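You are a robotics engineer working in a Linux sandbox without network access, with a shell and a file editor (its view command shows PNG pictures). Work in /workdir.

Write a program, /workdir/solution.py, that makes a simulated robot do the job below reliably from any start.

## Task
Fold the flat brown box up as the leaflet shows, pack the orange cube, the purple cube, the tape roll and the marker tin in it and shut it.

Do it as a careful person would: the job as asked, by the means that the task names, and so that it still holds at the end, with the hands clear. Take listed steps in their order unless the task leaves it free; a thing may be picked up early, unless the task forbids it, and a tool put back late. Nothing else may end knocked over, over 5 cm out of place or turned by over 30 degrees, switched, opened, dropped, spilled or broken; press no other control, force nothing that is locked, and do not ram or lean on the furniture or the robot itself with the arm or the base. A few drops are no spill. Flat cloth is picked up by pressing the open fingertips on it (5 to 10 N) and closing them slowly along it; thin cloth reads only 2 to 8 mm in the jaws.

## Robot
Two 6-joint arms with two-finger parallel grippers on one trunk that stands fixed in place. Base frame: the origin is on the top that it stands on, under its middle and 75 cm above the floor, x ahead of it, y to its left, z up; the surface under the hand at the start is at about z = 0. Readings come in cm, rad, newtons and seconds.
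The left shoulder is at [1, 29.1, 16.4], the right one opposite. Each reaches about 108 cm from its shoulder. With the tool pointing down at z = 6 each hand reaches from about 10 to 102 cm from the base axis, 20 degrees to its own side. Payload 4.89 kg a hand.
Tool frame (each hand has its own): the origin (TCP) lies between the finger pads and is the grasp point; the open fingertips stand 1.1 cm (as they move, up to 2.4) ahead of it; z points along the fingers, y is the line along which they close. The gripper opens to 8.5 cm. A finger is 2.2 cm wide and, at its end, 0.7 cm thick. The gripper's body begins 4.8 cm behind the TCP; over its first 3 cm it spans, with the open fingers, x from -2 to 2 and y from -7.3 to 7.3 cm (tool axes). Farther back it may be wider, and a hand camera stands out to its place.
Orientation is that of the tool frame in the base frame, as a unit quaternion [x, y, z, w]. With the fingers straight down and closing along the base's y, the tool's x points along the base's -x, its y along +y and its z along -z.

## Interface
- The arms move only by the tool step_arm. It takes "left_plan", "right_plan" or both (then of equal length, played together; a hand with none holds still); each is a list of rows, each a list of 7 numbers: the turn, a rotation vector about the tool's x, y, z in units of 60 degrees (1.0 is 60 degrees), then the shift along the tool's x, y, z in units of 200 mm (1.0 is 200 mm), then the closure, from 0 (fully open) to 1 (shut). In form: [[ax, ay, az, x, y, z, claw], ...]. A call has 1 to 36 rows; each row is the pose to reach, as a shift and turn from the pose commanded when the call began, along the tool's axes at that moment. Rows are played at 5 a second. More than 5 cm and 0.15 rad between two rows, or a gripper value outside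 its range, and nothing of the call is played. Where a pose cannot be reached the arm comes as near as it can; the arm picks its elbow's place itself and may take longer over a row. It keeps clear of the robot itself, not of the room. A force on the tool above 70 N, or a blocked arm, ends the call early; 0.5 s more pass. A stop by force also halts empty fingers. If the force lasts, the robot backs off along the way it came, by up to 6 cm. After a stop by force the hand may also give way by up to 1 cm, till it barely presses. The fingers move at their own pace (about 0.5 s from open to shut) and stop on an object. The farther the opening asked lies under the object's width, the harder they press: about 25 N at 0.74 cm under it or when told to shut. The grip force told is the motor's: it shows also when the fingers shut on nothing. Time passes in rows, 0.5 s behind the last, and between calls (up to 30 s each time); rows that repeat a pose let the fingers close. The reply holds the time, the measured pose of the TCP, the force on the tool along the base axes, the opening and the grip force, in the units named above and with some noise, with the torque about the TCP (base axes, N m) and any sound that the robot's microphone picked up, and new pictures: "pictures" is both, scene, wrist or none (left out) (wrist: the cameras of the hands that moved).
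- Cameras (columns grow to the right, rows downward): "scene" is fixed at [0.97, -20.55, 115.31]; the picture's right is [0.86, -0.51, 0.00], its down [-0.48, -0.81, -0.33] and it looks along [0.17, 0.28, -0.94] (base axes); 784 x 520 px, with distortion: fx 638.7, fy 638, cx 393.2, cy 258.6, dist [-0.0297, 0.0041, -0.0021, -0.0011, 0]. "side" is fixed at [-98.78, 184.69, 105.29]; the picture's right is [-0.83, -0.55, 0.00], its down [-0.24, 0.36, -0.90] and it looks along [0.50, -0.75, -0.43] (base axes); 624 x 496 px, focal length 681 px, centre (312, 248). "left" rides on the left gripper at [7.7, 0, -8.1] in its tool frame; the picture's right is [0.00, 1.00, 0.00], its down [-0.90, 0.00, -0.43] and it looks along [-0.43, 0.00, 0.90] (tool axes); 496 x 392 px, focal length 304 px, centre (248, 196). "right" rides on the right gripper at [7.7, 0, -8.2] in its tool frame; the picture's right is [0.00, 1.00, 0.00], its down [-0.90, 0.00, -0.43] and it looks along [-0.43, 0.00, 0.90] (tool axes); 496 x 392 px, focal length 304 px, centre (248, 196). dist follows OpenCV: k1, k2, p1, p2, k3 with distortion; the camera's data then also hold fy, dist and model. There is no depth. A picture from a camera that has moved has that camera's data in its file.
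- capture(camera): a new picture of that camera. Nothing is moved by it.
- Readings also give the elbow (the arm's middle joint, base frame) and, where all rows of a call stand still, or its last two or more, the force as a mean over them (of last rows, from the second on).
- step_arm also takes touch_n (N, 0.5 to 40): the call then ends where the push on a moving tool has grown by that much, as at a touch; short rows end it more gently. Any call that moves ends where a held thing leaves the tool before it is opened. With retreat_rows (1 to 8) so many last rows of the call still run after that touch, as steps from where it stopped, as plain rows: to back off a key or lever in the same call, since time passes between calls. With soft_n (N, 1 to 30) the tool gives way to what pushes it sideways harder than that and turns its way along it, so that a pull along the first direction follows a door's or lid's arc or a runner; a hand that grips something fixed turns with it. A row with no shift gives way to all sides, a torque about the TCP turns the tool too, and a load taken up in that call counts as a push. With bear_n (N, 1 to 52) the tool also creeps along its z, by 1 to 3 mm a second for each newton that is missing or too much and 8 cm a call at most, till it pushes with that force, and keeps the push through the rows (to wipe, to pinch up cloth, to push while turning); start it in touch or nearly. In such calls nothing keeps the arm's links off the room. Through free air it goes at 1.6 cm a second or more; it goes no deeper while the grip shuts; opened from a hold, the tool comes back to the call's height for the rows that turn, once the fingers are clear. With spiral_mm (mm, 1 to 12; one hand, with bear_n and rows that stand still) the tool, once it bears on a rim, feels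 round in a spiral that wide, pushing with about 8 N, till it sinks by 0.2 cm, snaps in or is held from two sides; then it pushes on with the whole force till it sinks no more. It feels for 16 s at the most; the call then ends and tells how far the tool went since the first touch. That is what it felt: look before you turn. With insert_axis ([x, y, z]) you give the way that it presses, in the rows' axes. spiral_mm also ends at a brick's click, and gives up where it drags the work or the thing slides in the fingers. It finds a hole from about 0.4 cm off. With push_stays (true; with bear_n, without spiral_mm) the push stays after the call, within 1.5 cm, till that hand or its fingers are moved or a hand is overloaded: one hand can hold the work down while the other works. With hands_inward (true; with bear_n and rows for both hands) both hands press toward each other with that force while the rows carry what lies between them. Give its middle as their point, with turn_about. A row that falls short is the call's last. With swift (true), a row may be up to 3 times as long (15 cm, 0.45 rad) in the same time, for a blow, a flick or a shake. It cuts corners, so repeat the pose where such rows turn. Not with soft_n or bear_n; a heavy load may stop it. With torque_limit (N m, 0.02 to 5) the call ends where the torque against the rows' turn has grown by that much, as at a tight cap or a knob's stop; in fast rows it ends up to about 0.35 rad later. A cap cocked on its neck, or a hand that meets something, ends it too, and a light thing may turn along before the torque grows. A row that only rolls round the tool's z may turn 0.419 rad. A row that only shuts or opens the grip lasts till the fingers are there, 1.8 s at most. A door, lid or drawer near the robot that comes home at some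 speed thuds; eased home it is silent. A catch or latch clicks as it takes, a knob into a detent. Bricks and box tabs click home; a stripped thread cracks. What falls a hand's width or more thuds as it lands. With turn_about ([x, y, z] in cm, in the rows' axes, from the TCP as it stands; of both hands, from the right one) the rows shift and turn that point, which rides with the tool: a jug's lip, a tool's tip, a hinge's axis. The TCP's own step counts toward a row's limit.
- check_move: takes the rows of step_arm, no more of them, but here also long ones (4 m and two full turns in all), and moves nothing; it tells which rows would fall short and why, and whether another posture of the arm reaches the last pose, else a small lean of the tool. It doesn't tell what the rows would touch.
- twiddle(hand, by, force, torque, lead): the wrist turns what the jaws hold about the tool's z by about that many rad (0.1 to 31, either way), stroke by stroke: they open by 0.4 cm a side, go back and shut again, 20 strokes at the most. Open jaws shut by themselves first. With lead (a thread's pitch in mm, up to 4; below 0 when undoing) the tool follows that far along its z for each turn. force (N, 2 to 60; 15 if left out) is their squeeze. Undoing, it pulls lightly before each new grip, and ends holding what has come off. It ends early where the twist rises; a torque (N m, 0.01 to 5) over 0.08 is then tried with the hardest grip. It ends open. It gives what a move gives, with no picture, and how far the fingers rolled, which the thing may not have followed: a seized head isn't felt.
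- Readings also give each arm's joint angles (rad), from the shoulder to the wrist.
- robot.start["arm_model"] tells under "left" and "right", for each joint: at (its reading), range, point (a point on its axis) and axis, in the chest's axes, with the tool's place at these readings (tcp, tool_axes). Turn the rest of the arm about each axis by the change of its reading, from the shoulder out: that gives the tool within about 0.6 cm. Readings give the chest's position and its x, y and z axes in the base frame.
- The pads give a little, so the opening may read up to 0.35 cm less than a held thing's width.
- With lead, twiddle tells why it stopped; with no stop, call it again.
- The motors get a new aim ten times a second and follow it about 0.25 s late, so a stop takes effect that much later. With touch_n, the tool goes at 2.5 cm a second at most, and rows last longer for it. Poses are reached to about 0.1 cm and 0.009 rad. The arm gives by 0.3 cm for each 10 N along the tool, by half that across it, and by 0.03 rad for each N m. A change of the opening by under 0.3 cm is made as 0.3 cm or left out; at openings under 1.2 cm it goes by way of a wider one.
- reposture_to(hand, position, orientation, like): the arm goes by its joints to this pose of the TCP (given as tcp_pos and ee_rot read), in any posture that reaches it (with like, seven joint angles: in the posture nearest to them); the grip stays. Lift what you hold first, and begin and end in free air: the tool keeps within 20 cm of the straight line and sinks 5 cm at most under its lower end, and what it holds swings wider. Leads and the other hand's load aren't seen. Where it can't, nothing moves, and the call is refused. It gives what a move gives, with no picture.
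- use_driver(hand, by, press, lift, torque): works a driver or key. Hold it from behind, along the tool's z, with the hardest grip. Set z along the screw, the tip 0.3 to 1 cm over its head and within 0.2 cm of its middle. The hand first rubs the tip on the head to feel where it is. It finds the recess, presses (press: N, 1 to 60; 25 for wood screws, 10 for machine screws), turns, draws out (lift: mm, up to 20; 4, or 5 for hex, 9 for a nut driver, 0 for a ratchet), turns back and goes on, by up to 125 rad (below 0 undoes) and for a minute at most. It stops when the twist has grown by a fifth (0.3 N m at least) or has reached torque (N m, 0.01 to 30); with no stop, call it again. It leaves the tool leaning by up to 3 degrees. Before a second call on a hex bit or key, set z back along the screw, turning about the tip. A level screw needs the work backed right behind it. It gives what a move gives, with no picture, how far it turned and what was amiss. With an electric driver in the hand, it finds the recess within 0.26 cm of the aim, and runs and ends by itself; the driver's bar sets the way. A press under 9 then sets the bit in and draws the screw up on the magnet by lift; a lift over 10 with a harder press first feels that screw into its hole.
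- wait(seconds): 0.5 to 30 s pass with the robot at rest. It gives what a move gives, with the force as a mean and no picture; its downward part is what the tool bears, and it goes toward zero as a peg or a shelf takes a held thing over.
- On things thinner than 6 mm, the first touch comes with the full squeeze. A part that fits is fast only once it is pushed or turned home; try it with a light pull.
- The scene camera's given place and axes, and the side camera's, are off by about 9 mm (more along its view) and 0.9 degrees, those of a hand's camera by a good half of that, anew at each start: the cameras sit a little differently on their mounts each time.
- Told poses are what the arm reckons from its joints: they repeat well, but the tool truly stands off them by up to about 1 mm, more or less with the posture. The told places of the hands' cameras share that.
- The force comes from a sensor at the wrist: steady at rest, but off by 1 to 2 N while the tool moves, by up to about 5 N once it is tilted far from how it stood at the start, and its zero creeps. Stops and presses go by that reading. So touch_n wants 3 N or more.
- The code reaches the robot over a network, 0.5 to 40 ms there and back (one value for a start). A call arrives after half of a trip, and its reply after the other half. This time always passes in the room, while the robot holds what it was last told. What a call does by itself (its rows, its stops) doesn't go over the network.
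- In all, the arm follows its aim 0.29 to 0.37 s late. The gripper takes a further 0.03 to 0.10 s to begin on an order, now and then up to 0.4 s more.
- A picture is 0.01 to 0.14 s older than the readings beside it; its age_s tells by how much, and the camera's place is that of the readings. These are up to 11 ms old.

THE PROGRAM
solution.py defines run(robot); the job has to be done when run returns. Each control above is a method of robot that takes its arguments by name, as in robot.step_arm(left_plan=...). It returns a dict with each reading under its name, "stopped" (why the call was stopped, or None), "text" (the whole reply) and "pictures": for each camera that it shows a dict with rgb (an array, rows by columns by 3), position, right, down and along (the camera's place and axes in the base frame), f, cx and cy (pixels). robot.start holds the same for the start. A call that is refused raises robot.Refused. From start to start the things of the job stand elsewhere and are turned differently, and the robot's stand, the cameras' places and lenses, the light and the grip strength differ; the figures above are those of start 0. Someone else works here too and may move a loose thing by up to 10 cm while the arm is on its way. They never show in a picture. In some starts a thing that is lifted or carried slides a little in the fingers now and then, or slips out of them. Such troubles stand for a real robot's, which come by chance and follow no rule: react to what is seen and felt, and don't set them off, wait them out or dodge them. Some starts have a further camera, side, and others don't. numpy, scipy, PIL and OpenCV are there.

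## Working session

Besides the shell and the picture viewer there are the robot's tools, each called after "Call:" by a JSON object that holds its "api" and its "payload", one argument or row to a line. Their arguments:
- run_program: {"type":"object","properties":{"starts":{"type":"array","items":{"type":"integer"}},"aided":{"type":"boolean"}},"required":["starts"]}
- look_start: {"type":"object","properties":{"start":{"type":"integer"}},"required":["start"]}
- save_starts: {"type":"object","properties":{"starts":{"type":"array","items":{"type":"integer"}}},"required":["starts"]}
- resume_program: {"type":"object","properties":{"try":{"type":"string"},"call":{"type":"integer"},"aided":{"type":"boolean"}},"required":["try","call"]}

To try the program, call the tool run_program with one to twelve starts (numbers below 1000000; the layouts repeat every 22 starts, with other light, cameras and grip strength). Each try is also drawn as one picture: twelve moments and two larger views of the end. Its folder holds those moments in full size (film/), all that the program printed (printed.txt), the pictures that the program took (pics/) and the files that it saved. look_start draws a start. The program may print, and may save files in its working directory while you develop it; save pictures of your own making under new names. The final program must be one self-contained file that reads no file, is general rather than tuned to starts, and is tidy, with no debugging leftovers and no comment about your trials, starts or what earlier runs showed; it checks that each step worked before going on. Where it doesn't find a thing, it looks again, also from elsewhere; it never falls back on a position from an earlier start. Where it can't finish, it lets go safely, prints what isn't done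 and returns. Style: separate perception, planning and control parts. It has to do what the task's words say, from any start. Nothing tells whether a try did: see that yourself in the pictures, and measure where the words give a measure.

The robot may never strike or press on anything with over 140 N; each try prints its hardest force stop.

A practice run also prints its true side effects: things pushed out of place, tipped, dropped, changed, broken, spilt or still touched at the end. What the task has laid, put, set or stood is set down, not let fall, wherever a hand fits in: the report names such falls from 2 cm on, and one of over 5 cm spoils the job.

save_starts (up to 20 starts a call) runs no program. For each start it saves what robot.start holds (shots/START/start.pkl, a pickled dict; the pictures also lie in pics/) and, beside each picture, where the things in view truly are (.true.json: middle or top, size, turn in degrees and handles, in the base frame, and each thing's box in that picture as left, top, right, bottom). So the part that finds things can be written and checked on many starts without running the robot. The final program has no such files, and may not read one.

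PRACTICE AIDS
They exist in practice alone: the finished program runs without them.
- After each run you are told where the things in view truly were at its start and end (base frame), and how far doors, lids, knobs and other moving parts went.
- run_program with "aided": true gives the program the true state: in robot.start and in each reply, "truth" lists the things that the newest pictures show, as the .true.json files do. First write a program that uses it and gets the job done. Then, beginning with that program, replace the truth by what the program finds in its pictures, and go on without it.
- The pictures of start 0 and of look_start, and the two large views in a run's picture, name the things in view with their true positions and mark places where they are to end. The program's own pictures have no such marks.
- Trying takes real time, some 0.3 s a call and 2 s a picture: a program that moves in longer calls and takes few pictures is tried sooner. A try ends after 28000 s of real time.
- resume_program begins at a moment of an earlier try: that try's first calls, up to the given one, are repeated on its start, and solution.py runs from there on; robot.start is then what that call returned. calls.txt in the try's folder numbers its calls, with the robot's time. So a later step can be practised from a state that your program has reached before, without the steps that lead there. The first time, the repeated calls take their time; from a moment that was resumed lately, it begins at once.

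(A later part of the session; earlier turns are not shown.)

```bash
cd /workdir; cat src/50_control.py src/55_eyes.py
```

```text
# ======================================================================================
# Control
# ======================================================================================
CEILING = 17.0  # goods are carried under this height where that can be done


class Arms:
    """Moves the hands by poses in the base frame and keeps track of what they were told."""
    MAX_ROWS = 36

    def __init__(self, robot):
        self.robot, self.reply = robot, robot.start
        self.aim = {hand: self.pose(hand) for hand in HANDS}
        self.claw = {hand: round(claw_for(self.width(hand)), 1) for hand in HANDS}
        self.pressing = {hand: 0.0 for hand in HANDS}
        self.carrying = {hand: False for hand in HANDS}
        self.clicks = 0

    def note(self, reply):
        self.reply, self.clicks = reply, self.clicks + str(reply.get("heard")).count("click")

    def pose(self, hand):
        return pose(self.reply[hand + "_tcp_pos"], Rotation.from_quat(self.reply[hand + "_ee_rot"]).as_matrix())

    def joints(self, hand):
        return np.delete(self.reply[hand + "_joint angles"], 2)

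    def force(self, hand):
        return np.array(self.reply[hand + "_contact_force"])

    def width(self, hand):
        return self.reply[hand + "_grip_width"]

    def tip(self, hand):
        return apply(self.pose(hand), [0, 0, tip_ahead(self.claw[hand])])

    def balls(self, hand):
        return balls_of(hand, self.joints(hand), claw_for(self.width(hand)))

    def squeeze(self, hand):
        return self.reply[hand + "_gripper_force"]

    def encode(self, hand, rows):
        moves = np.linalg.inv(self.aim[hand]) @ np.array([T for T, _ in rows])
        turns = Rotation.from_matrix(moves[:, :3, :3]).as_rotvec() / (np.pi / 3)
        return np.column_stack([turns, moves[:, :3, 3] / 20, [claw for _, claw in rows]]).tolist()

    def play(self, hand, rows, partner=(), **options):
        """Plays rows of (pose, claw), with as many `partner` rows for the other hand if they are given.
        Returns whether a touch that was asked for ended them."""
        hitches = 0
        while rows:
            turned = [gap(self.aim[hand], T)[1] > 2.8 for T, _ in rows[:self.MAX_ROWS]] + [True]
            part = rows[:turned.index(True)]
            plans = {hand + "_plan": self.encode(hand, part)}
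            if partner:
                plans[other(hand) + "_plan"] = self.encode(other(hand), partner[-len(rows):][:len(part)])
            try:
                self.note(self.robot.step_arm(**plans, **options))
            except self.robot.Refused as refusal:
                raise Failed(f"a move was refused ({refusal})") from None
            stopped = self.reply["stopped"] or "out of reach" * ("out of reach" in self.reply["text"])
            if stopped and "as much as was asked" not in stopped: print("STOP", stopped, self.joints("left"), self.joints("right"))
            row = re.search(r"row (\d+)", stopped)
            done = min(int(row[1]), len(part)) if row else len(part)
            self.aim[hand], self.claw[hand] = part[done - 1]
            if partner:
                self.aim[other(hand)] = partner[done - 1 - len(rows)][0]
            self.pressing[hand], rows = options.get("bear_n", 0.0), rows[done:]
            if not stopped:
                continue
            self.aim[hand], hitches = self.pose(hand), hitches + 1
            if "as much as was asked" in stopped or ("touch_n" in options and "passed its limit" in stopped):
                return True
            if stopped == "out of reach":
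                raise FellShort(f"the {hand} hand did not reach its pose")
            if "left the tool" not in stopped or self.carrying[hand] or hitches > 8:
                raise Failed(f"the {hand} hand's move ended early ({stopped})")
            rows, partner = self.bridge(self.aim[hand], self.claw[hand], *part[done - 1], 2.0) + rows, ()
        return False

    @staticmethod
    def bridge(start, start_claw, goal, claw, step):
        """The rows of a straight line, at most `step` cm each."""
        distance, angle = gap(start, goal)
        count = int(max(distance / step, angle / min(0.13, 0.06 * step + 0.02))) + 1
        return [(blend(start, goal, k / count), float(start_claw + (claw - start_claw) * k / count))
                for k in range(1, count + 1)]

    def follow(self, hand, poses, claw=None, step=4.0, settle=0, **options):
        """Goes through poses in straight lines and stands for `settle` rows."""
        rows = [(self.aim[hand], self.claw[hand])]
        for target in zip(poses, np.broadcast_to(self.claw[hand] if claw is None else claw, len(poses))):
            rows += self.bridge(*rows[-1], *target, step)
        return self.play(hand, rows[1:] + rows[-1:] * settle, **options)

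    def shift(self, hand, by, **options):
        return self.follow(hand, [shifted(self.aim[hand], by)], **options)

    def feel(self, hand, by, force=4.0, step=0.12):
        """Moves slowly until the hand touches something; returns whether it did."""
        return self.shift(hand, by, step=step, touch_n=force)

    def grip(self, hand, claw):
        self.play(hand, [(self.aim[hand], claw)] * 3)

    def wait(self, seconds):
        self.note(self.robot.wait(seconds=seconds))

    def press(self, hand, force):
        """Bears straight down on what is under the fingertips and keeps doing so while the other hand works.
        As the arm gives it also pushes sideways, so it then yields to that side."""
        options = dict(bear_n=force, push_stays=True, insert_axis=(-Z @ self.aim[hand][:3, :3]).tolist())
        self.play(hand, [(self.aim[hand], self.claw[hand])] * 10, **options)
        f0=self.force(hand); p0=self.pose(hand)[:3,3]
        self.play(hand, [(shifted(self.aim[hand], 0.02 * self.force(hand) * [1, 1, 0]), self.claw[hand])] * 4, **options)
        print('   press',f0,self.force(hand),self.pose(hand)[:3,3]-p0)
        self.aim[hand] = self.pose(hand)

    def withdraw(self, hand, by):
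        """Moves off from a contact, then takes the measured pose as the aim."""
        sunk = -0.035 * self.pressing[hand] * Z
        self.aim[hand] = shifted(self.aim[hand], sunk)
        with suppress(FellShort):
            self.shift(hand, np.asarray(by) - sunk, step=2.0)
        self.aim[hand] = self.pose(hand)

    def travel(self, scene, hand, goal, claw):
        """Takes a hand through free space to a pose, or to joint angles. Returns False if no way is free."""
        start, neighbour = self.joints(hand), self.balls(other(hand))
        end = goal if goal.ndim == 1 else joints_for(hand, goal)
        claws = {claw_for(self.width(hand))} if self.carrying[hand] else {self.claw[hand], claw}
        room_at = lambda q: np.min([clearance(scene, hand, q, c, neighbour) for c in claws], axis=0)
        low_room_at = lambda q: np.minimum(room_at(q), CEILING - tcp_for(hand, q)[..., 2, 3])
        rules = [(low_room_at, 2.0)] * self.carrying[hand] + [(room_at, 2.3), (room_at, 1.2)]
        way = next(filter(None, (find_route(rule, start, end, margin) for rule, margin in rules if rule(end) > 0)), None)
        if way is None:
            return False
        dense = tcp_for(hand, np.concatenate([joint_line(a, b, 0.008) for a, b in zip(way, way[1:])]))
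        self.aim[hand] = last = self.pose(hand)
        rows = []
        for k, T in enumerate(dense):
            distance, angle = gap(last, T)
            if distance > 3.0 or angle > 0.11 or k == len(dense) - 1:
                rows.append((T, claw))
                last = T
        try:
            self.play(hand, rows + rows[-1:])
        except FellShort:
            return False
        self.aim[hand] = self.pose(hand)
        return True


# ======================================================================================
# Perception: keeping the scene up to date
# ======================================================================================
CARRIED = np.concatenate([ring(3.0, z, 8) for z in (-1.0, 3.0)])
TRAY_SOLID = np.concatenate([ring(TRAY_SIZE / 2, z, 24, True) for z in (0, 3.8)])


class Eyes:
    """Takes pictures with the hands' cameras and enters what they show into the scene."""

    def __init__(self, robot, arms, scene):
        self.robot, self.arms, self.scene = robot, arms, scene
        self.mounts, self.neutral = dict.fromkeys(HANDS, np.eye(4)), dict.fromkeys(HANDS)

    def look(self, hand):
        picture = self.robot.capture(camera=hand)["pictures"][hand]
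        sight = Sight(hand, picture, self.mounts[hand], [self.arms.balls(each) for each in HANDS], self.neutral[hand])
        sight.hidden |= sight.shadow([apply(self.arms.pose(each), CARRIED) for each in HANDS if self.arms.carrying[each]])
        self.neutral[hand] = sight.neutral
        return sight

    def find_furniture(self, sights):
        """Finds the leaflet, the flat blank, the tray and the clutter; returns whether all were found.
        The blank's known outline also shows how the cameras truly sit on their mounts."""
        scene = self.scene
        leaflet = find_pattern(sights, "leaflet", planar(44, 0, 0), (27, 48, 60), (1.5, 1.5, 5))
        outlines = [card_outline(sight, leaflet) for sight in sights]
        fit = max((fit_box(outlines, box, scene.angles, {}, loose_mounts=True)
                   for box in box_candidates(outlines, scene.angles, planar(25, 0, 0), (26, 50, 180), 4)), key=lambda fit: fit.overlap)
        print('   survey fit', round(fit.agreement, 2), round(fit.overlap, 2), fit.length)
        if leaflet is None or fit.agreement < 0.85 or fit.length < 200:
            return False
        self.mounts = {hand: self.mounts[hand] @ fit.mounts[hand] for hand in HANDS}
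        for sight in sights:
            sight.pose = sight.pose @ fit.mounts[sight.hand]
        scene.box, scene.leaflet = fit.box, find_pattern(sights, "leaflet", leaflet, (2, 2, 5), (1, 1, 2.5))
        scene.tray = find_pattern(sights, "tray", planar(28, 0, 0), (30, 85, 90), (2, 2, 9))
        if scene.leaflet is None or scene.tray is None:
            return False
        scene.clutter = find_clutter(sights, [apply(leaflet, LEAFLET_SOLID), apply(scene.tray, TRAY_SOLID)]
                                     + [apply(scene.box, slab) for slab in SLABS.values()])
        return True

    def find_box(self, sights, outcomes, spans):
        """Finds where the box lies, within `spans` of where it was, and which outcome, a set of crease angles, it
        shows. The lid, and creases that are far from that outcome, are entered as they are seen.
        Returns whether the box was found."""
        scene, outlines = self.scene, [card_outline(sight, self.scene.leaflet) for sight in sights]
        watched = {name: 25.0 for outcome in outcomes for name in outcome if name != "rim"}
        shapes = [{**scene.angles, **outcome} for outcome in outcomes or [{}]]
        sound = lambda fit: fit.agreement > 0.75 and fit.overlap > 0.8 and fit.length > 35

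        def best_fit(boxes):
            fits = [(fit_box(outlines, box, angles, {**slack(angles), **watched}), angles) for box in boxes for angles in shapes]
            return max(fits, key=lambda both: both[0].overlap - 0.0005 * departure(both[0].angles, both[1]))

        fit, angles = best_fit([scene.box])
        if not sound(fit) or fit.agreement < 0.85:
            fit, angles = best_fit([scene.box, *box_candidates(outlines, shapes[0], scene.box, spans, 3)])
        print('   fit', round(fit.agreement, 2), round(fit.overlap, 2), fit.length, {n: round(fit.angles[n]) for n in watched})
        if sound(fit):
            as_seen = [name for name in watched if name in ("back", "lid") or abs(fit.angles[name] - angles[name]) > 11]
            scene.angles.update(angles, **{name: fit.angles[name] for name in as_seen})
            scene.box = fit_box(outlines, fit.box, scene.angles, slack(scene.angles)).box
        return sound(fit)

    def confirm_box(self, hands):
        """Refines the box's place from close by; returns False if it is not where it was thought to be."""
        scene = self.scene
        outlines = [card_outline(self.look(hand), scene.leaflet) for hand in hands]
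        fit = fit_box(outlines, scene.box, scene.angles, slack(scene.angles), sway=0.2)
        distance, angle = gap(scene.box, fit.box)
        print('   confirm', round(fit.agreement, 2), round(fit.overlap, 2), fit.length, round(distance, 2), round(np.degrees(angle), 1))
        if fit.length < 12:
            return fit.overlap > 0.6
        if fit.agreement < 0.6 or distance + 15 * angle > 1.5:
            return False
        scene.box = fit.box
        return True

    def find_good(self, sights, name, near, span):
        """Looks for a good within `span` of a pose; returns whether it is there."""
        scene, turns = self.scene, 45 * (GOODS[name].period == 90)
        near, found = shifted(near, (GOODS_LEVEL - near[2, 3]) * Z), None
        for look in (look for look in PATTERNS if look.startswith(name) and found is None):
            found = find_pattern(sights, look, near, (span, span, turns), (0.6, 0.6, 10))
        if found is not None:
            scene.forget(name)
            inside = np.linalg.inv(scene.box) @ found
            if np.abs(inside[:2, 3]).max() < 9:
                scene.packed[name] = inside
            else:
                scene.goods[name], scene.clutter = found, scene.clutter.cleared(found[:3, 3], GOODS[name].width / 2 + 2.2)
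        return found is not None


def slack(angles):
    """How far the creases that bear a raised panel may be off their reckoned angles."""
    return {name: 4.0 for name, panel in PANELS.items() if name != "rim" and (angles[name] or "ear" in name and angles[panel.parent])}


def departure(angles, expected):
    return max(abs(angles[name] - expected[name]) for name in PANELS)
```

```bash
cd /workdir; sed -n 1,290p src/60_folder.py
```

```text
# ======================================================================================
# Control: getting the hands and the box into place
# ======================================================================================
PARKING = np.array([[pan, lift, elbow, lift + elbow, np.pi / 2, 0.0] for pan in np.arange(-1.8, 1.5, 0.2)
                    for lift, elbow in ((-0.3, 1.75), (-0.5, 1.7), (0.1, 1.3))])


class Bench:
    """The two hands at the box. Points and orientations are given in the box's frame."""

    def __init__(self, arms, scene, eyes):
        self.arms, self.scene, self.eyes = arms, scene, eyes

    def tip(self, hand):
        return apply(np.linalg.inv(self.scene.box), self.arms.tip(hand))

    def unfolded(self, names, least=70):
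        return [name for name in names if self.scene.angles[name] < least]

    def direction(self, v):
        return self.scene.box[:3, :3] @ v

    def trace(self, hand, points, R, claw=1.0, finger=0, step=0.8, settle=0, **options):
        """Takes the fingertips through points."""
        claws = np.broadcast_to(claw, len(points))
        poses = [self.scene.box @ at_tip(p, R, c, finger) for p, c in zip(points, claws)]
        return self.arms.follow(hand, poses, claws, step, settle, **options)

    def release(self, hand):
        if self.arms.pressing[hand]:
            self.arms.withdraw(hand, 7 * Z)

    def step_aside(self, hand, busy, places=()):
        """Parks a hand clear of `busy`, the balls of the other arm's coming poses, and of the box's coming places."""
        arms = self.arms
        self.release(hand)
        parking = np.vstack([arms.joints(hand), PARKING])
        parking[:, 5] = np.clip(parking[0, 5], -2.0, 2.0)
        balls = balls_of(hand, parking, arms.claw[hand])
        rooms = [ball_gaps(balls, GUARD, each, GUARD) for each in [*np.reshape(busy, (-1, len(RADII), 3)), arms.balls(other(hand))]]
        rooms += [clearance(replace(self.scene, box=box), hand, parking, arms.claw[hand]) for box in [self.scene.box, *places]]
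        room, effort = np.min(rooms, 0), np.abs(parking - parking[0])[:, :3].sum(1)
        for i in np.argsort(effort - 2 * np.minimum(room, 4))[:6]:
            if room[i] > 0 and (i == 0 or arms.travel(self.scene, hand, parking[i], arms.claw[hand])):
                return
        raise Failed(f"the {hand} arm has no free way to step aside")

    def bring(self, hand, goal, claw, later=()):
        """Takes a hand to a pose in the base frame. The other arm makes room for it, and for `later` poses."""
        arms = self.arms
        self.release(hand)
        busy = balls_of(hand, joints_for(hand, np.array([goal, *later])), claw)
        crowded = ball_gaps(busy, GUARD, arms.balls(other(hand)), GUARD).min() < 1.0
        if not crowded and arms.travel(self.scene, hand, goal, claw):
            return
        self.step_aside(other(hand), busy)
        if not arms.travel(self.scene, hand, goal, claw):
            self.step_aside(other(hand), balls_of(hand, joint_line(arms.joints(hand), joints_for(hand, goal), 0.3), claw))
            self.reach(hand, goal, claw)

    def reach(self, hand, goal, claw=1.0):
        """Takes a hand to a pose in the base frame while the other stays where it is."""
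        if not self.arms.travel(self.scene, hand, goal, claw):
            raise Failed(f"the {hand} hand has no free way to its work")

    def bring_both(self, plan, claw):
        goals = {plan.hand: (self.scene.box @ plan.work[0], claw), other(plan.hand): (self.scene.box @ plan.helps[0][0], 1.0)}
        apart = lambda hand: ball_gaps(balls_of(hand, joints_for(hand, goals[hand][0]), 1.0), GUARD, self.arms.balls(other(hand)), GUARD)
        for first in sorted(HANDS, key=apart, reverse=True):
            self.bring(first, *goals[first])
            if self.arms.travel(self.scene, other(first), *goals[other(first)]):
                return
        raise Failed("the hands have no free way to their work")

    def back_off(self):
        """After a mishap: sets down what is carried, lets go of the box and lifts both hands."""
        arms = self.arms
        for hand in HANDS:
            self.release(hand)
        for hand in HANDS:
            if arms.carrying[hand]:
                arms.carrying[hand] = False
                if arms.width(hand) > 1.5:
                    arms.feel(hand, -arms.tip(hand)[2] * Z, step=0.4)
            if arms.width(hand) > 0.12 and arms.squeeze(hand) > 3:
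                arms.grip(hand, claw_for(arms.width(hand) + 2.0))
            if arms.tip(hand)[2] < 26:
                arms.withdraw(hand, 7 * Z)

    def view(self, points, distances, hands=HANDS, elsewhere=False, shapes=()):
        """Takes one hand's camera to where it has a good view of the points; returns that hand.
        If it is to look from `elsewhere`, the hand has to turn well away from how it stands."""
        arms = self.arms
        for hand in HANDS:
            self.release(hand)
        for attempt in range(3):
            views = []
            for hand in (hand for hand in hands if not arms.carrying[hand]):
                found = plan_views(self.scene, hand, arms.joints(hand), arms.claw[hand], arms.balls(other(hand)),
                                   points, distances, shapes)
                views += [view for view in found if not elsewhere or gap(view[2], arms.pose(hand))[1] > 1.3][:3]
            for merit, hand, goal in sorted(views, key=lambda view: -view[0]):
                if (merit > 0.45 or attempt == 2) and arms.travel(self.scene, hand, goal, arms.claw[hand]):
                    print('   view', hand, round(merit, 2), attempt)
                    return hand
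            nearest = sorted(HANDS, key=lambda hand: np.linalg.norm((arms.tip(hand) - points.mean(0))[:2]))[attempt == 0]
            with suppress(Failed):
                self.step_aside(nearest, [np.linspace(points.mean(0), points.mean(0) + 60 * Z, len(RADII))])
        raise Failed("no hand gets a view")

    def inspect(self, *outcomes):
        """Looks at the box, and updates where it lies and which of these sets of crease angles it shows."""
        angles, sights = self.scene.angles, []
        points = [box_points(angles)[::6]] + [apply(panel_frame(name, angles), edge_points(PANELS[name].outline, 1.5, 0))
                                              for outcome in outcomes[:1] for name in outcome]
        for attempt in range(4):
            hand = self.view(apply(self.scene.box, np.concatenate(points)), (34, 42, 50)[attempt // 2:],
                             elsewhere=attempt > 0, shapes=[{**angles, **outcome} for outcome in outcomes])
            sights = sights[-1:] + [self.eyes.look(hand)]
            if self.eyes.find_box(sights, outcomes, (14, 14, 48) if attempt < 2 else (24, 24, 180)):
                return
        raise Failed("the box is not seen as it should be")

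    def pin(self, hand, keys, force=40.0):
        """Presses the box down with the shut fingers, from the first key pose at the second."""
        target = self.scene.box @ keys[1]
        self.arms.follow(hand, [shifted(target, 0.8 * Z)], step=1.5)
        if not self.arms.feel(hand, -1.6 * Z):
            raise Failed("there is nothing to press on")
        self.arms.press(hand, force)
        print('   pin', self.tip(hand).round(1), keys[1][:3, 2].round(1), self.arms.force(hand))

    def slide(self, way):
        """Slides the box along a way, as far as one grip takes it."""
        arms, scene = self.arms, self.scene
        hand, keys, count, claw = plan_slide(scene, way)
        if hand is None:
            raise Failed("no hand can slide the box")
        poses = way[:count] @ keys[1]
        self.step_aside(other(hand), balls_of(hand, joints_for(hand, poses[::3]), claw), way[:count:3])
        self.bring(hand, scene.box @ keys[0], claw)
        if not self.eyes.confirm_box([hand]):
            return
        if claw:
            arms.follow(hand, [scene.box @ keys[1]], step=1.5)
            arms.follow(hand, [arms.aim[hand]] * 3, [claw_for(1.4), claw_for(0.9), 1.0], settle=1)
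            if arms.width(hand) < 0.12:
                arms.withdraw(hand, 7 * Z)
                raise Failed("the wall is not between the fingers")
            if arms.follow(hand, [*poses[2::2], poses[-1]], step=2.5, settle=1, touch_n=12.0):
                print('   BUMP', arms.force(hand))
                count = 1 + np.argmin([gap(T, arms.pose(hand))[0] + 15 * gap(T, arms.pose(hand))[1] for T in poses])
            arms.grip(hand, claw)
        else:
            self.drag(hand, way[:count], keys[1])
        scene.box = way[count - 1]
        arms.withdraw(hand, 7 * Z)

    def drag(self, hand, way, grip):
        """Drags the flat blank by friction; the fingers slip a little, so they go farther than it should."""
        arms = self.arms
        arms.follow(hand, [shifted(self.scene.box @ grip, 0.8 * Z)], step=1.5)
        if not arms.feel(hand, -1.6 * Z):
            raise Failed("there is nothing to press on")
        arms.shift(hand, -0.45 * Z, settle=2)
        sunk = (arms.aim[hand] - way[0] @ grip)[2, 3] * Z
        arms.follow(hand, shifted(way[1:] @ grip, sunk), step=1.5, settle=2)

    def tow(self, way, hand, hold):
        """Takes the box along a way by the lid that a hand holds."""
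        self.step_aside(other(hand), balls_of(hand, joints_for(hand, way[::3] @ hold), 1.0), way[::3])
        self.arms.follow(hand, way[1:] @ hold, step=1.2, settle=2)
        self.scene.box = way[-1]

    def make_room(self, strokes_for, holding=None):
        """Moves the box, if need be, to where one of the strokes has room. Returns the plan."""
        scene, goal = self.scene, None
        for _ in range(10):
            strokes, table = strokes_for(), Table(scene, holding)
            plans = [plan_stroke(scene, stroke) for stroke in strokes if table.room_at(scene.box[None], stroke.points)[0] > -0.3]
            plan = max(filter(None, plans), key=lambda plan: plan.score, default=None)
            if plan is not None and plan.score > 1.0:
                return plan
            table.explore()
            if goal is None or not np.isfinite(table.effort[goal[1]]):
                goal = table.best_of(strokes)
            if plan is not None and plan.room > 0.2 and plan.score > goal[2].score - 0.5:
                return plan
            print('  move to', table.place(goal[1])[:2, 3], yaw_of(table.place(goal[1])).round(), 'for', goal[2].stroke.name, round(goal[2].room, 1))
            if holding:
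                self.tow(table.way_to(goal[1]), *holding)
            else:
                self.slide(table.way_to(goal[1]))
                self.inspect()
        raise Failed("the box does not come to a place with room to work")

    def take_up(self, strokes_for, claw=1.0):
        """Makes room for one of the strokes and brings both hands there. Returns the plan."""
        for _ in range(4):
            plan = self.make_room(strokes_for)
            print('plan', plan.stroke.name, plan.hand, round(plan.room, 1), round(plan.score, 1), 'off', plan.offset, 'z', plan.work[0][:3, 2].round(1), 't', round(self.arms.reply['time_s']))
            self.bring_both(plan, claw)
            if self.eyes.confirm_box(HANDS):
                return plan
            self.inspect()
        raise Failed("the box does not stay where it was seen")


# ======================================================================================
# Control: the folds
# ======================================================================================
class Folder(Bench):
    """Carries out the planned strokes."""

    def find_edge(self, hand, R, flap, offset, deg):
        """Feels for the edge of a flap that stands at about this angle, and returns the angle that it has.
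        A flap that is a little off the table meets the fingers' thicker part, so they try again higher up."""
        arms, inward = self.arms, self.direction(-flap.outward)
        edge = flap_point(flap, offset, *flap.length * heading(deg)[:2])
        self.trace(hand, [edge * [1, 1, 0] + 1.6 * flap.outward + 0.6 * Z], R, step=2.0, settle=3)
        zero, beyond = arms.force(hand), lambda: (self.tip(hand) - edge) @ flap.outward
        on_table = arms.feel(hand, -1.2 * Z)
        if self.tip(hand)[2] > 0.26:
            raise Failed("the card's edge is not where it was seen")
        if edge[2] > 0.3 or not on_table:
            arms.shift(hand, (edge[2] - np.interp(deg, [8, 14], [0.25, 0.9]) - self.tip(hand)[2]) * Z)
        while arms.feel(hand, (beyond() + 0.1) * inward, 6.0) and beyond() > FINGER + 0.24 and deg < 10:
            arms.follow(hand, [shifted(arms.aim[hand], by - 0.3 * inward) for by in (0 * Z, 0.25 * Z)], settle=1)
            deg += np.degrees(0.3 / flap.length)
            print('   higher', self.tip(hand).round(2), deg)
        arms.shift(hand, 0.1 * inward - 0.03 * Z, settle=2)
        while beyond() > -0.3:
            push = arms.force(hand) - zero
            missing = 14.5 - deg / 5 + push @ inward + 0.6 * max(push[2], 0)
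            print('   edge', self.tip(hand).round(2), (self.scene.box[:3, :3].T @ push).round(1))
            if missing < 1.0:
                return deg
            arms.shift(hand, min(0.025 * missing + 0.03, 0.2) * inward, settle=2)
        raise Failed("the card's edge is not where it was seen")

    def fold_flap(self, plan, hold):
        """Bears on a flap's edge, so that friction takes it along, folds it over and holds it while the crease sets."""
        hand, name, R = plan.hand, plan.stroke.name, plan.work[0][:3, :3]
        flap, peak, start = FLAPS[name], PEAKS[name.split()[-1]], max(self.scene.angles[name], 0.0)
        self.pin(other(hand), plan.helps[0], 47.0)
        if start > 30:
            edge = flap_point(flap, plan.offset, *flap.length * heading(start)[:2]) + FINGER * flap.outward - 0.9 * Z
            self.trace(hand, [edge + 2.0 * flap.outward], R, step=2.0)
        else:
            start = self.find_edge(hand, R, flap, plan.offset, start)
            edge = apply(np.linalg.inv(self.scene.box) @ self.arms.aim[hand], [0, 0, tip_ahead(1.0)])
        swept = [(flap.length - 0.45) * (heading(deg) - heading(start)) for deg in np.arange(start, 101, 5)]
        point = lambda deg: pressing_point(flap, plan.offset, deg)
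        self.trace(hand, [edge + out * flap.outward + up * Z for out, up, _ in swept]
                   + [point(deg) for deg in np.linspace(100, peak, 7)], R)
        self.arms.wait(hold)
        self.eyes.check(self.scene, 'peak', hand)
        clear = flap_point(flap, plan.offset, 4.0 if name == "inner" else 3.0, flap.length - 1.0)
        self.trace(hand, [point(deg) for deg in (peak - 20, 100)] + [clear, clear + 5 * Z], R, step=1.5)
        self.scene.angles[name] = 0.55 * peak

    def fold_ear(self, plan):
        hand, name, R = plan.hand, plan.stroke.name, plan.work[0][:3, :3]
        self.pin(other(hand), plan.helps[0])
        path = ear_path(name, self.scene.angles, R, 16)
        self.trace(hand, path[:1], R, step=2.0, settle=1)
        if self.trace(hand, path[1:], R, touch_n=12.0):
            raise Failed("the ear is caught")
        self.arms.wait(2.5)
        self.scene.angles[name] = 84
        self.eyes.check(self.scene, 'peak', hand)
        self.trace(hand, [*path[-2:7:-1], path[8] + 6 * Z], R, step=1.5)

    def raise_front(self, plan):
        """Bends the inner wall up, takes it between the fingers and pulls the front wall up by it."""
        hand, R = plan.hand, plan.work[0][:3, :3]
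        self.fold_flap(plan, 0.5)
        self.arms.press(other(hand), 25.0)
        self.trace(hand, [(0, -16.2, 9), (0, -16.2, 2.3)], R, 0.25, step=2.0)
        self.trace(hand, [(0, -15.55, 2.3)], R, 1.0, step=0.15, settle=2)
        self.eyes.check(self.scene, 'pinched', hand)
        if self.arms.width(hand) < 0.12:
            raise Failed("the inner wall is not between the fingers")
        arc = [(0, -9.9 - 5.65 * cos, 2.3 + 5.65 * sin) for cos, sin, _ in map(heading, np.linspace(0, 91, 14))]
        self.trace(hand, arc, R)
        self.arms.wait(2.0)
        self.trace(hand, [(0, -11.0, 7.8), (0, -12.5, 8), (0, -12.5, 13)], R, [1.0, 0.1, 0.1], step=1.0)
        self.scene.angles.update(front=47, inner=23)

    def roll_inner(self, plan):
```

```bash
cd /workdir; sed -n '291,$p' src/60_folder.py; cat src/70_job.py
```

```text
        """Pushes the inner wall over the ears, pinches it to the front wall and presses its tabs home."""
        arms, hand, helper, x, R = self.arms, plan.hand, other(plan.hand), plan.offset, plan.work[0][:3, :3]
        clicks = arms.clicks
        self.pin(helper, plan.helps[0])
        self.trace(hand, [(x, -17, 7.5)], R, step=2.0)
        arc = [(x, -10.2 + 3.4 * sin - 0.5 * cos, 5.6 + 3.0 * cos + 0.3 * sin) for cos, sin, _ in map(heading, range(15, 96, 10))]
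        self.trace(hand, [(x, -12, 8), (x, -10.7, 8.4), *arc], R)
        self.eyes.check(self.scene, 'arc', hand)
        inside, wide = int(np.sign(R[1, 1])), claw_for(5.0)
        self.trace(hand, [(x, -6.2, 6.3)] * 8, R, np.linspace(1, wide, 8), inside)
        self.trace(hand, [(x, -5.6, 4.0), (x, -5.6, 2.0)], R, wide, inside, step=0.4)
        self.eyes.check(self.scene, 'down', hand)
        pinch = lambda widths: self.trace(hand, [(x, -10.1 + max(w, 0.95) / 2, 2.0) for w in widths], R,
                                          [claw_for(w) for w in widths], step=0.2, settle=3)
        pinch((3.5, 2.5, 1.8))
        self.eyes.check(self.scene, 'pinch', hand)
        self.release(helper)
        for width in (1.3, 1.0, 0.7, 0.0):
            pinch((width,))
        self.eyes.check(self.scene, 'pinched', hand)
        self.scene.angles.update(front=90, rim=90, inner=90)
        self.latch(hand, shifted(plan.helps[1], [0, 0.2, 0.3]), clicks + 2)
        arms.grip(hand, claw_for(3.0))
        arms.withdraw(hand, 9 * Z)

    def latch(self, pincher, keys, clicks):
        """Presses on the rim while the pinch is eased and renewed, until the tabs have clicked and the rim is level."""
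        arms, hand = self.arms, other(pincher)
        self.reach(hand, self.scene.box @ keys[0])
        for _ in range(3):
            self.pin(hand, keys, 46.0)
            for width in (1.3, 1.0, 0.0) * 3:
                arms.grip(pincher, claw_for(width))
            self.eyes.check(self.scene, 'ratchet', hand)
            astray = max(RIM_Y - self.tip(hand)[1], 0.0)
            self.release(hand)
            if arms.clicks >= clicks and astray < 0.3:
                return
            keys = shifted(keys, 0.4 * astray * Y)

    def ride(self, plan):
        """Bears on the lid's far edge with the inside of the rear finger and so swings the lid up.
        Returns the hand's orientation without the lean that the ride adds."""
        arms, hand, box = self.arms, plan.hand, self.scene.box
        points, leans = riding_way(self.scene.angles)
        R = turn(X, leans[0]) @ plan.work[0][:3, :3]
        poses = np.array([box @ riding_pose(R, point + plan.offset * X, lean) for point, lean in zip(points, leans)])
        self.pin(other(hand), plan.helps[0])
        arms.follow(hand, [box @ plan.work[1]], step=2.0, settle=1)
        if not arms.feel(hand, -0.7 * Z):
            droop = np.interp(apply(box, points[0])[0], [TABLE_REAR - 20, TABLE_REAR - 9], [1.0, -0.05])
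            arms.shift(hand, -droop * Z)
        arms.shift(hand, self.direction(-2.0 * Y), step=0.5, settle=1)
        t=arms.feel(hand, self.direction(-1.6 * Y), 5.0); print('   bears',t,box[:3,:3].T@(arms.aim[hand]-poses[0])[:3,3])
        found = (arms.aim[hand] - poses[0])[:3, 3] + self.direction(-0.05 * Y)
        self.eyes.check(self.scene, 'on', hand)
        fading = np.clip(np.linspace(1.5, -1.5, len(poses)), 0, 1)[:, None]
        arms.follow(hand, shifted(poses, fading * found), step=1.5, settle=2)
        self.eyes.check(self.scene, 'ridden', hand)
        return R

    def take_lid(self, hand, poses):
        """Squeezes the flap to the upright lid, which folds it, and takes hold of both."""
        arms = self.arms
        for goal, (*_, width) in zip(poses, SQUEEZING):
            arms.follow(hand, [self.scene.box @ goal], claw_for(width), step=0.4, settle=2)
            if arms.width(hand) > width + 0.7:
                raise Failed("the flap does not fold between the fingers")
        for _ in range(3):
            arms.grip(hand, 1.0)
            print('   grip', arms.width(hand), arms.squeeze(hand))
            if arms.squeeze(hand) > 10:
                break
            arms.grip(hand, claw_for(1.3))
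        self.check_lid(hand)

    def check_lid(self, holder):
        if not 0.45 < self.arms.width(holder) < 1.6:
            raise Failed("the lid is not between the fingers")

    def grip_height(self, hand, R, x):
        """How far above its usual place the hand holds the lid. A lid that a raised back wall bears gives way
        as the fingers slide down it, so it is pushed on until the wall lies on the table."""
        if not stands_up(self.scene.angles):
            return 0.0
        usual = self.scene.box @ raising_pose(R, x, 0)
        self.arms.follow(hand, [shifted(usual, -0.5 * Z)], step=0.2, touch_n=12.0)
        print('   height', (self.arms.pose(hand) - usual)[:3, 3], self.arms.force(hand))
        return (self.arms.pose(hand) - usual)[2, 3] + 0.1

    def raise_back(self, hand, R, x, higher):
        """Stands the back wall up by the held lid, pulls both straight and keeps them so while their creases set.
        Returns by how much the fingers have slid up the lid."""
        arms, squeeze = self.arms, self.arms.squeeze(hand)
        poses = shifted([self.scene.box @ raising_pose(R, x, back, squeeze) for back in range(4, 83, 6)], higher * Z)
        arms.follow(hand, poses, step=0.3, settle=2)
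        pulled = 0.0
        while pulled < 1.4 and arms.force(hand)[2] > -4.0:
            print('   pull', pulled, arms.force(hand), arms.width(hand))
            arms.shift(hand, 0.25 * Z, settle=2)
            pulled += 0.25
        arms.wait(8.0)
        self.eyes.check(self.scene, 'back up', hand)
        slid = max(pulled - 0.4, 0.0)
        arms.follow(hand, shifted(poses[-4:-3], slid * Z), step=0.7)
        return slid

    def fold_back_and_wings(self, plan):
        """Takes hold of the lid, stands the back wall up by it, and holds it while the other hand folds its wings."""
        arms, scene, hand = self.arms, self.scene, plan.hand
        R = self.ride(plan)
        try:
            arms.press(other(hand), 25.0)
            self.take_lid(hand, squeezing_poses(R, plan.offset, scene.angles))
            higher = self.grip_height(hand, R, plan.offset)
            higher += self.raise_back(hand, R, plan.offset, higher)
            hold = shifted(plan.work[-1], higher * HELD_AXES @ Z)
            arms.follow(hand, [scene.box @ hold], step=0.7, settle=1)
            scene.angles.update(HELD)
            self.release(other(hand))
            self.eyes.check(self.scene, 'held', hand)
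            for _ in range(4):
                self.check_lid(hand)
                strokes = [wing_stroke(name, scene.angles, hand, hold) for name in self.unfolded(WINGS)]
                if strokes:
                    self.fold_wing(self.make_room(lambda: strokes, (hand, hold)))
        finally:
            scene.angles.update(LET_GO)
            arms.follow(hand, [arms.aim[hand]] * 4, [claw_for(width) for width in (2.0, 3.5, 5.0, 7.0)], settle=3)
            arms.withdraw(hand, 7 * Z)

    def fold_wing(self, plan):
        """Folds a wing of the held lid. The push twists the lid in its grip and pries that open,
        so the holding hand turns against it by as much as its opening tells."""
        arms, holder, name, keys = self.arms, plan.hand, plan.stroke.name, plan.helps[0]
        hand, sign, R = other(holder), SIGN[name.split()[0]], keys[0][:3, :3]
        print('wing', name, round(plan.room, 1), round(plan.score, 1), 't', round(self.arms.reply['time_s']))
        held, width, last = arms.aim[holder], arms.width(holder), len(self.unfolded(WINGS)) == 1
        peak = PEAKS["slack wing" if last else "wing"]
        point, pivot, twist = lambda deg: wing_point(sign, R, deg), arms.tip(holder), 0.0
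        self.reach(hand, self.scene.box @ keys[0])
        self.check_lid(holder)
        self.trace(hand, [point(-25)], R, step=1.5, settle=3)
        zero, stages, up = arms.force(hand), (-25, 10, 22, 33, 44, 56, 72, 90, peak), self.direction(HELD_AXES @ Z)
        for start, end in zip(stages, stages[1:]):
            shares = np.minimum(np.arange(1, (end - start) // 6 + 4) / ((end - start) // 6 + 1), 1)
            pried = np.degrees(np.clip(arms.width(holder) - width, 0, 0.7) / 2.2)
            wanted = (pried + 4.0) * np.interp(end, [0, 30, 56, 90], [0, 1, 1, 0])
            arms.play(hand, [(self.scene.box @ at_tip(point(start + share * (end - start)), R), 1.0) for share in shares],
                      [(hinge(pivot, up, sign * (twist + share * (wanted - twist))) @ held, 1.0) for share in shares])
            twist = wanted
            print('      ', end, round(twist, 1), arms.width(holder), np.linalg.norm(arms.force(hand) - zero).round(1), end='')
        arms.follow(holder, [held], step=0.5, settle=1)
        if not last:
            self.eyes.check(self.scene, 'wing', hand)
            t=arms.feel(hand, self.direction(HELD_AXES @ [-0.3 * sign, 0.7, 0]), 9.0); print('   deeper',t,arms.width(holder),np.linalg.norm(arms.force(hand) - zero).round(1))
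        arms.wait(5.0 if last else 14.0)
        resists = np.linalg.norm(arms.force(hand) - zero) > 2.4
        print('   wing push', np.linalg.norm(arms.force(hand) - zero).round(1)); self.eyes.check(self.scene, 'wing', hand)
        self.scene.angles[name] = (77 if last else 88) * resists
        way_back = np.array([*map(point, range(peak - 15, 70, -15)), point(75) + [3 * sign, -3, 2]])
        self.trace(hand, way_back + (not resists) * 2.5 * HELD_AXES @ Z, R, step=1.5)

    def push_lid(self, hand, way):
        for poses in np.split(way, range(5, len(way), 5)):
            if self.arms.follow(hand, self.scene.box @ poses, step=0.8, touch_n=15.0):
                raise Failed("the lid is caught")
            self.eyes.check(self.scene, 'push', hand)

    def shut(self, plan):
        """Pushes the lid up and over from behind, tucks its slack wing in and presses it down."""
        arms, hand, helper, x, R = self.arms, plan.hand, other(plan.hand), plan.offset, plan.work[0][:3, :3]
        self.pin(helper, plan.helps[0], 35.0)
        self.push_lid(hand, standing_way(R, x, self.scene.angles))
        arms.wait(5.0)
        self.push_lid(hand, shutting_way(R, x, TUCKING))
        self.scene.angles.update(back=87, lid=60)
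        self.release(helper)
        above, fence = self.scene.box @ plan.helps[1]
        self.reach(helper, above)
        arms.follow(helper, [fence], step=1.5)
        self.push_lid(hand, shutting_way(R, x, SHUTTING))
        arms.feel(hand, -0.9 * Z, 5.0)
        arms.wait(6.0)
        self.eyes.check(self.scene, 'shut', hand)
        arms.withdraw(hand, 7 * Z)
        arms.withdraw(helper, self.direction([0, -2, 7]))


# ======================================================================================
# Control: the packing
# ======================================================================================
class Packer(Bench):
    """Carries the goods into the box."""

    def take(self, plan):
        """Takes a good up where it is seen from just above."""
        arms, scene, hand, name = self.arms, self.scene, plan.hand, plan.stroke.name
        width, planned = GOODS[name].width, scene.goods[name]
        self.bring(hand, plan.offset[0], claw_for(width + 2.5), scene.box @ plan.work)
        if not self.eyes.find_good([self.eyes.look(hand)], name, planned, 1.5) or gap(planned, scene.goods[name])[1] > 0.3:
            raise Failed(f"the {name} is no longer where it was seen")
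        grasp = scene.goods[name] @ np.linalg.inv(planned) @ plan.offset[1]
        arms.follow(hand, [shifted(grasp, 4.5 * Z)], step=1.5)
        if arms.follow(hand, [grasp], step=0.45, settle=1, touch_n=8.0):
            raise Failed(f"the fingers do not pass the {name}")
        arms.grip(hand, 1.0)
        print('   took', name, arms.width(hand), arms.squeeze(hand), arms.force(hand))
        if abs(arms.width(hand) - width) > 0.7:
            arms.grip(hand, claw_for(width + 2.5))
            raise Failed(f"the {name} is not between the fingers")
        scene.forget(name)
        arms.carrying[hand] = True
        arms.shift(hand, 9 * Z, step=1.5)

    def put(self, plan):
        """Sets the held good down in the box."""
        arms, scene, hand, name = self.arms, self.scene, plan.hand, plan.stroke.name
        width = GOODS[name].width
        self.bring(hand, scene.box @ plan.work[0], 1.0)
        if not self.eyes.confirm_box([hand]):
            self.inspect()
            self.bring(hand, scene.box @ plan.work[0], 1.0)
        if abs(arms.width(hand) - width) > 0.7:
            raise Failed(f"the {name} slipped out of the fingers")
        arms.follow(hand, [scene.box @ shifted(plan.work[1], 2.0 * Z)], step=1.5, settle=1)
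        arms.feel(hand, -2.6 * Z, 4.0, 0.2)
        print('   put', name, self.tip(hand), arms.width(hand), arms.force(hand))
        arms.carrying[hand] = False
        arms.grip(hand, claw_for(width + 1.2))
        spot = planar(*arms.tip(hand)[:2], 0)
        arms.withdraw(hand, 9 * Z)
        if not self.eyes.find_good([self.eyes.look(hand)], name, spot, 5):
            raise Failed(f"the {name} is not where it was set down")

    def search(self, name, near):
        """Looks for a good near a pose, then in the box and on the tray, then all over the table."""
        self.scene.forget(name)
        wide = [planar(x, y, 0) for y in (0, -30, 30, -60, 60) for x in (15, 42)]
        for k, place in enumerate([near, self.scene.box, self.scene.tray, near, *wide]):
            with suppress(Failed):
                hand = self.view(apply(place, ring(11.0, 2.0, 12)), (28, 36), elsewhere=k == 3)
                if self.eyes.find_good([self.eyes.look(hand)], name, place, 20):
                    return
        raise Failed(f"the {name} is nowhere to be seen")

    def count_goods(self):
        """Makes sure that all goods lie in the box."""
        sight = self.eyes.look(self.view(apply(self.scene.box, ring(9.0, 2.0, 12, True)), (28, 36)))
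        for name in [name for name in GOODS if not self.eyes.find_good([sight], name, self.scene.box, 11)]:
            self.search(name, self.scene.box)


# ======================================================================================
# The job
# ======================================================================================
# Two rounds of survey poses for the left hand: x, y, the camera's side, and the wrist's lean toward the robot.
SURVEYS = [[(30, 25, 0, 0), (38, 30, 180, 10), (28, 48, 90, 0), (26, 62, 90, 0), (30, 60, 0, 0), (24, 22, 270, 0)],
           [(30, 15, 45, 0), (34, 18, 180, 15), (36, 35, 0, 0), (40, 55, 180, 5), (22, 72, 0, 0), (30, 45, 270, 0)]]
SURVEY_HEIGHT = 42.0

# For each stroke, the crease angles that it should leave, then those that it leaves when it goes wrong halfway.
OUTCOMES = {**{name: [{name: 84}] for name in SIDES + EARS},
            "inner": [{"front": 47, "rim": 2, "inner": 23}, {"front": 0, "rim": 2, "inner": 65}],
            "roll": [{"front": 90, "rim": 90, "inner": 90}, {"front": 60, "rim": 30, "inner": 70}],
            "flap": [{"flap": 60}],
            **{name: [LET_GO, {"back": 0, "lid": 50}] for name in WINGS},
            "shut": [{"back": 90, "lid": 90}, {"back": 70, "lid": 50}]}


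class Job(Folder, Packer):
    """The steps of the job, each checked and repeated if it did not work."""

    def survey(self):
        """Looks over the table and finds the things of the job."""
        arms, scene, eyes = self.arms, self.scene, self.eyes
        for hand in HANDS:
            arms.shift(hand, (SURVEY_HEIGHT + 2 - arms.pose(hand)[2, 3]) * Z)
        for spots in SURVEYS:
            sights = []
            for hand, (x, y, facing, lean) in product(HANDS, spots):
                side = -MIRROR[hand]
                if arms.travel(scene, hand, pose((x, side * y, SURVEY_HEIGHT), upright(side * facing, lean, 180)), 0.0):
                    sights.append(eyes.look(hand))
            if eyes.find_furniture(sights):
                break
        else:
            raise Failed("the flat box, its leaflet and the tray were not all found")
        unseen = [name for name in GOODS if not eyes.find_good(sights, name, scene.tray, 16)]
        for name in unseen:
            self.search(name, scene.tray)
        blank = apply(scene.box, box_points(scene.angles)[::4])
        for hand, again in product(HANDS, (False, True)):
            with suppress(Failed):
                sights.append(eyes.look(self.view(blank, (34, 40), [hand], again)))
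        if not eyes.find_furniture(sights):
            self.inspect()

    def work(self, todo, stroke_for, act, claw=1.0):
        """Makes strokes, and looks at what each did, until `todo` names none."""
        angles, trouble = self.scene.angles, "it does not stay folded"
        for _ in range(len(todo()) + 3):
            if not todo():
                break
            before, name = dict(angles), todo()[0]
            try:
                plan = self.take_up(lambda: [stroke_for(each, angles) for each in todo()], claw)
                name = plan.stroke.name
                act(plan)
            except Failed as error:
                trouble = error
                print('RETRY', error)
                self.back_off()
            outcomes = OUTCOMES[name]
            self.inspect(*outcomes, *[{key: before[key] for key in outcome} for outcome in outcomes[:1]])
        if todo():
            raise Failed(f"{todo()[0]}: {trouble}")

    def fold_body(self):
        self.work(lambda: self.unfolded(SIDES), flap_stroke, lambda plan: self.fold_flap(plan, 6.0))
        self.work(lambda: self.unfolded(EARS), ear_stroke, self.fold_ear)
        self.work(lambda: ["inner"] * len(self.unfolded(["front"], 30)), flap_stroke, self.raise_front)
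        self.work(lambda: ["roll"] * bool(self.unfolded(["front", "rim"], 80)), roll_stroke, self.roll_inner)

    def fold_lid(self):
        self.work(lambda: self.unfolded(["flap"], 40), flap_stroke, lambda plan: self.fold_flap(plan, 3.0))
        self.work(lambda: self.unfolded(WINGS), lid_stroke, self.fold_back_and_wings, claw_for(RIDING_WIDTH))

    def pack(self):
        scene = self.scene
        for _ in range(12):
            if not scene.goods:
                self.count_goods()
            if not scene.goods:
                break
            name = next(name for name in GOODS if name in scene.goods)
            near = scene.goods[name]
            try:
                plan = self.make_room(lambda: [pack_stroke(scene, name)])
                print('pack', name, plan.hand, round(plan.room, 1), round(plan.score, 1), 't', round(self.arms.reply['time_s']))
                self.take(plan)
                self.put(plan)
            except Failed as error:
                print('RETRY', error)
                near = next((self.arms.pose(hand) for hand in HANDS if self.arms.carrying[hand]), near)
                self.back_off()
                self.search(name, planar(*near[:2, 3], 0))
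        if len(scene.packed) < len(GOODS):
            raise Failed("not in the box: " + ", ".join(name for name in GOODS if name not in scene.packed))

    def close(self):
        self.work(lambda: ["shut"] * bool(self.unfolded(["back"], 75) or slope(self.scene.angles) < 172), shut_stroke, self.shut, STRADDLING_CLAW)


def run(robot):
    arms, scene = Arms(robot), Scene()
    job = Job(arms, scene, Eyes(robot, arms, scene))
    steps = [("find the things", job.survey), ("fold the box's walls", job.fold_body), ("fold its lid", job.fold_lid),
             ("pack the goods", job.pack), ("shut the box", job.close)]
    for done, (_, step) in enumerate(steps):
        try:
            step()
        except Failed as error:
            with suppress(Failed):
                job.back_off()
            print(f"Stopped, because {error}. Not done:", "; ".join(name for name, _ in steps[done:]))
            return
    print("The box is folded, packed and shut.")
```

```bash
cd /workdir; cat /tmp/feasA.txt | cut -c1-20,300-; cat dev/dbg.py; cat dev/sh1.py; cat dev/s1.py
```

```text
1 11 45s >(14,17,0) :l2.0 >(20,5,5) shut:l1.5
3 8 66s Rside:l2.7 >
4 18 75s Rside:r2.2 12,17,-100) >(12,17,-100) >(12,17,-100) >(12,17,-100) >(12,17,-100) >(12,17,-100) >(12,17,-100) >(12,17,-100) >(12,17,-100) FAILED the box does not come to a place with room to work
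7 9 41s >(11,-14,-5):l1.5


# ---- development harness ----
import pickle,time
np.set_printoptions(precision=2,suppress=True,linewidth=200)
say=print; DEBUG=open('debug.txt','w')
def print(*a,**k):
    say(*a,**k,file=DEBUG,flush=True)
    if a and isinstance(a[0],str) and re.match('RETRY|Stopped|The box|real|   KEY.*lean',a[0]+' '+' '.join(map(str,a[1:3]))): say(*[str(x)[:150] for x in a],**k)
NAMES={'front wall':'front','wall top':'rim','inner wall':'inner','back wall':'back','lid flap':'flap','right lid wing':'right wing','left lid wing':'left wing'}
def short(n): return n.replace('right ','R').replace('left ','L').replace('front ear','FE').replace('back ear','BE')
class Spy:
    def __init__(s,robot): s.r=robot; s.start=robot.start; s.Refused=robot.Refused; s.last=None; s.n=0; s.keys=set(robot.start)
    def __getattr__(s,name):
        def call(**k):
            r=getattr(s.r,name)(**k); s.n+=1; s.last=r
            if 'left_tcp_pos' in r: CALLS.append((s.n,name,{a:b for a,b in k.items() if 'plan' not in a},{a:b for a,b in r.items() if a not in('pictures','text','truth','arm_model')}))
            for key in r:
                if key not in s.keys and not re.search('taken|stops so far|mean force|still pressing|joints allow|truth|stopped|picture',key): print('   KEY',s.n,key,r[key])
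            for line in r['text'].split('\n'):
                if re.search('click|thud|sound|heard|crack',line): print('   SOUND',s.n,line[:200])
            return r
        return call
LOG=[]; LAST={}; CALLS=[]
def report(eyes,tag):
    seen={}; sc=eyes.scene
    for t in eyes.robot.last.get('truth') or []:
        n=t['name']
        if n=='flat brown box' and sc.box is not None:
            d=np.linalg.inv(planar(*t['centre'][:2],t['yaw']))@sc.box; seen['err']=(round(float(d[0,3]),1),round(float(d[1,3]),1),round(float(yaw_of(d))),t['tilt'])
        elif n.startswith('flat brown') and 'now' in t: seen[short(NAMES.get(n[15:],n[15:]))]=t['now']
    ch={k:v for k,v in seen.items() if type(v)==tuple or abs(v-LAST.get(k,0))>1.5}; LAST.update(ch)
    if ch: print('      T',tag,' '.join(f'{k}={v}' for k,v in sorted(ch.items())))
def spied(name):
    f=getattr(Eyes,name)
    def g(s,*a,**k):
        out=f(s,*a,**k); sc=s.scene
        if name=='look':
            p=dict(s.robot.last['pictures'][a[0]]); p['rgb']=cv2.imencode('.jpg',p['rgb'],[cv2.IMWRITE_JPEG_QUALITY,97,cv2.IMWRITE_JPEG_SAMPLING_FACTOR,cv2.IMWRITE_JPEG_SAMPLING_FACTOR_444])[1]
            import sys; LOG.append(dict(tag=sys._getframe(1).f_code.co_name,call=s.robot.n,hand=a[0],pic=p,truth=s.robot.last.get('truth'),box=sc.box,angles=dict(sc.angles),leaflet=sc.leaflet,tray=sc.tray,goods=dict(sc.goods),packed=dict(sc.packed),mounts=dict(s.mounts),neutral=dict(s.neutral),clutter=sc.clutter.distances<0,carrying=dict(s.arms.carrying),reply={k:v for k,v in s.arms.reply.items() if k not in('pictures','text','truth','arm_model')},claw=dict(s.arms.claw)))
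        else:
            if name!='confirm_box' or not out: print('     =',name,out,'call',s.robot.n,'log',len(LOG)-1,sc.box is not None and (sc.box[:2,3].round(1).tolist(),round(yaw_of(sc.box))))
            report(s,name)
        return out
    setattr(Eyes,name,g)
for _n in ('look','find_box','confirm_box','find_furniture'): spied(_n)
def check(s,sc,tag='',h=None):
    box=sc.box; print('  ',tag,apply(np.linalg.inv(box),s.arms.tip(h)).round(1),'F',(box[:3,:3].T@s.arms.force(h)).round(1),'w',s.arms.width(h),'call',s.robot.n)
    if 'truth' in s.robot.start and tag in CHECKS: s.look(h); report(s,tag)
CHECKS=('ratchet','ridden','back up','held','wing','shut','on','push')
Eyes.check=check
_run=run
def run(robot):
    t0=time.time()
    try: _run(Spy(robot))
    finally: pickle.dump(LOG,open('log.pkl','wb')); pickle.dump(CALLS,open('calls.pkl','wb')); print('real',time.time()-t0)
import sys; sys.path.insert(0,'/workdir/dev')
from pp import *
np.set_printoptions(precision=2,suppress=True,linewidth=200)
A=Scene().angles; A.update(dict.fromkeys(SIDES+EARS,89),front=90,inner=90,rim=90,**LET_GO); A.update({'right wing':77,'left wing':88})
for lean,o in ((21,45),(26,35),(26,55)):
    R=upright(90,lean,90-o); print(lean,o)
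    for st in STANDING+SHUTTING:
        T=shutting_pose(R,6.0,*st); a={**A,'back':st[0],'lid':st[1] if st[2]>0 else 30}
        g=gripper_balls(T[None],STRADDLING_CLAW)[0]; d=blocks_distance(g,raised_blocks(a).values())-RADII[GRIPPER]
        Bc=apply(T,[(sx,2.3,tip_ahead(STRADDLING_CLAW)-dz) for sx,dz in((-1.1,0),(1.1,0),(-1.1,3.5))]); L=apply(np.linalg.inv(panel_frame('lid',a)),Bc)-[0,15,.15]
        print('  ',st,'body',d[PARTS[GRIPPER]=='hand'].min().round(1),'link',d[PARTS[GRIPPER]=='link'].min().round(1),'B(x,a,h)',L[0],'up',L[2],'z',Bc[:2,2].min().round(1))
import pickle,sys,re,numpy as np
for r in sys.argv[1:]:
    L=pickle.load(open(f'/workdir/runs/{r}/log.pkl','rb')); print('==',r)
    for e in L[-3:]:
        T={t['name'][15:]:t for t in e['truth'] or [] if t['name'].startswith('flat brown') and 'now' in t}
        g=lambda n,k:T[n][k] if n in T else None
        print('  ',e['tag'],round(e['reply']['time_s']),'lid',g('lid','now'),g('lid','centre'),'flap',g('lid flap','centre'),'back',g('back wall','now'))
print(T['lid']); print([t for t in e['truth'] if t['name']=='flat brown box'])
```

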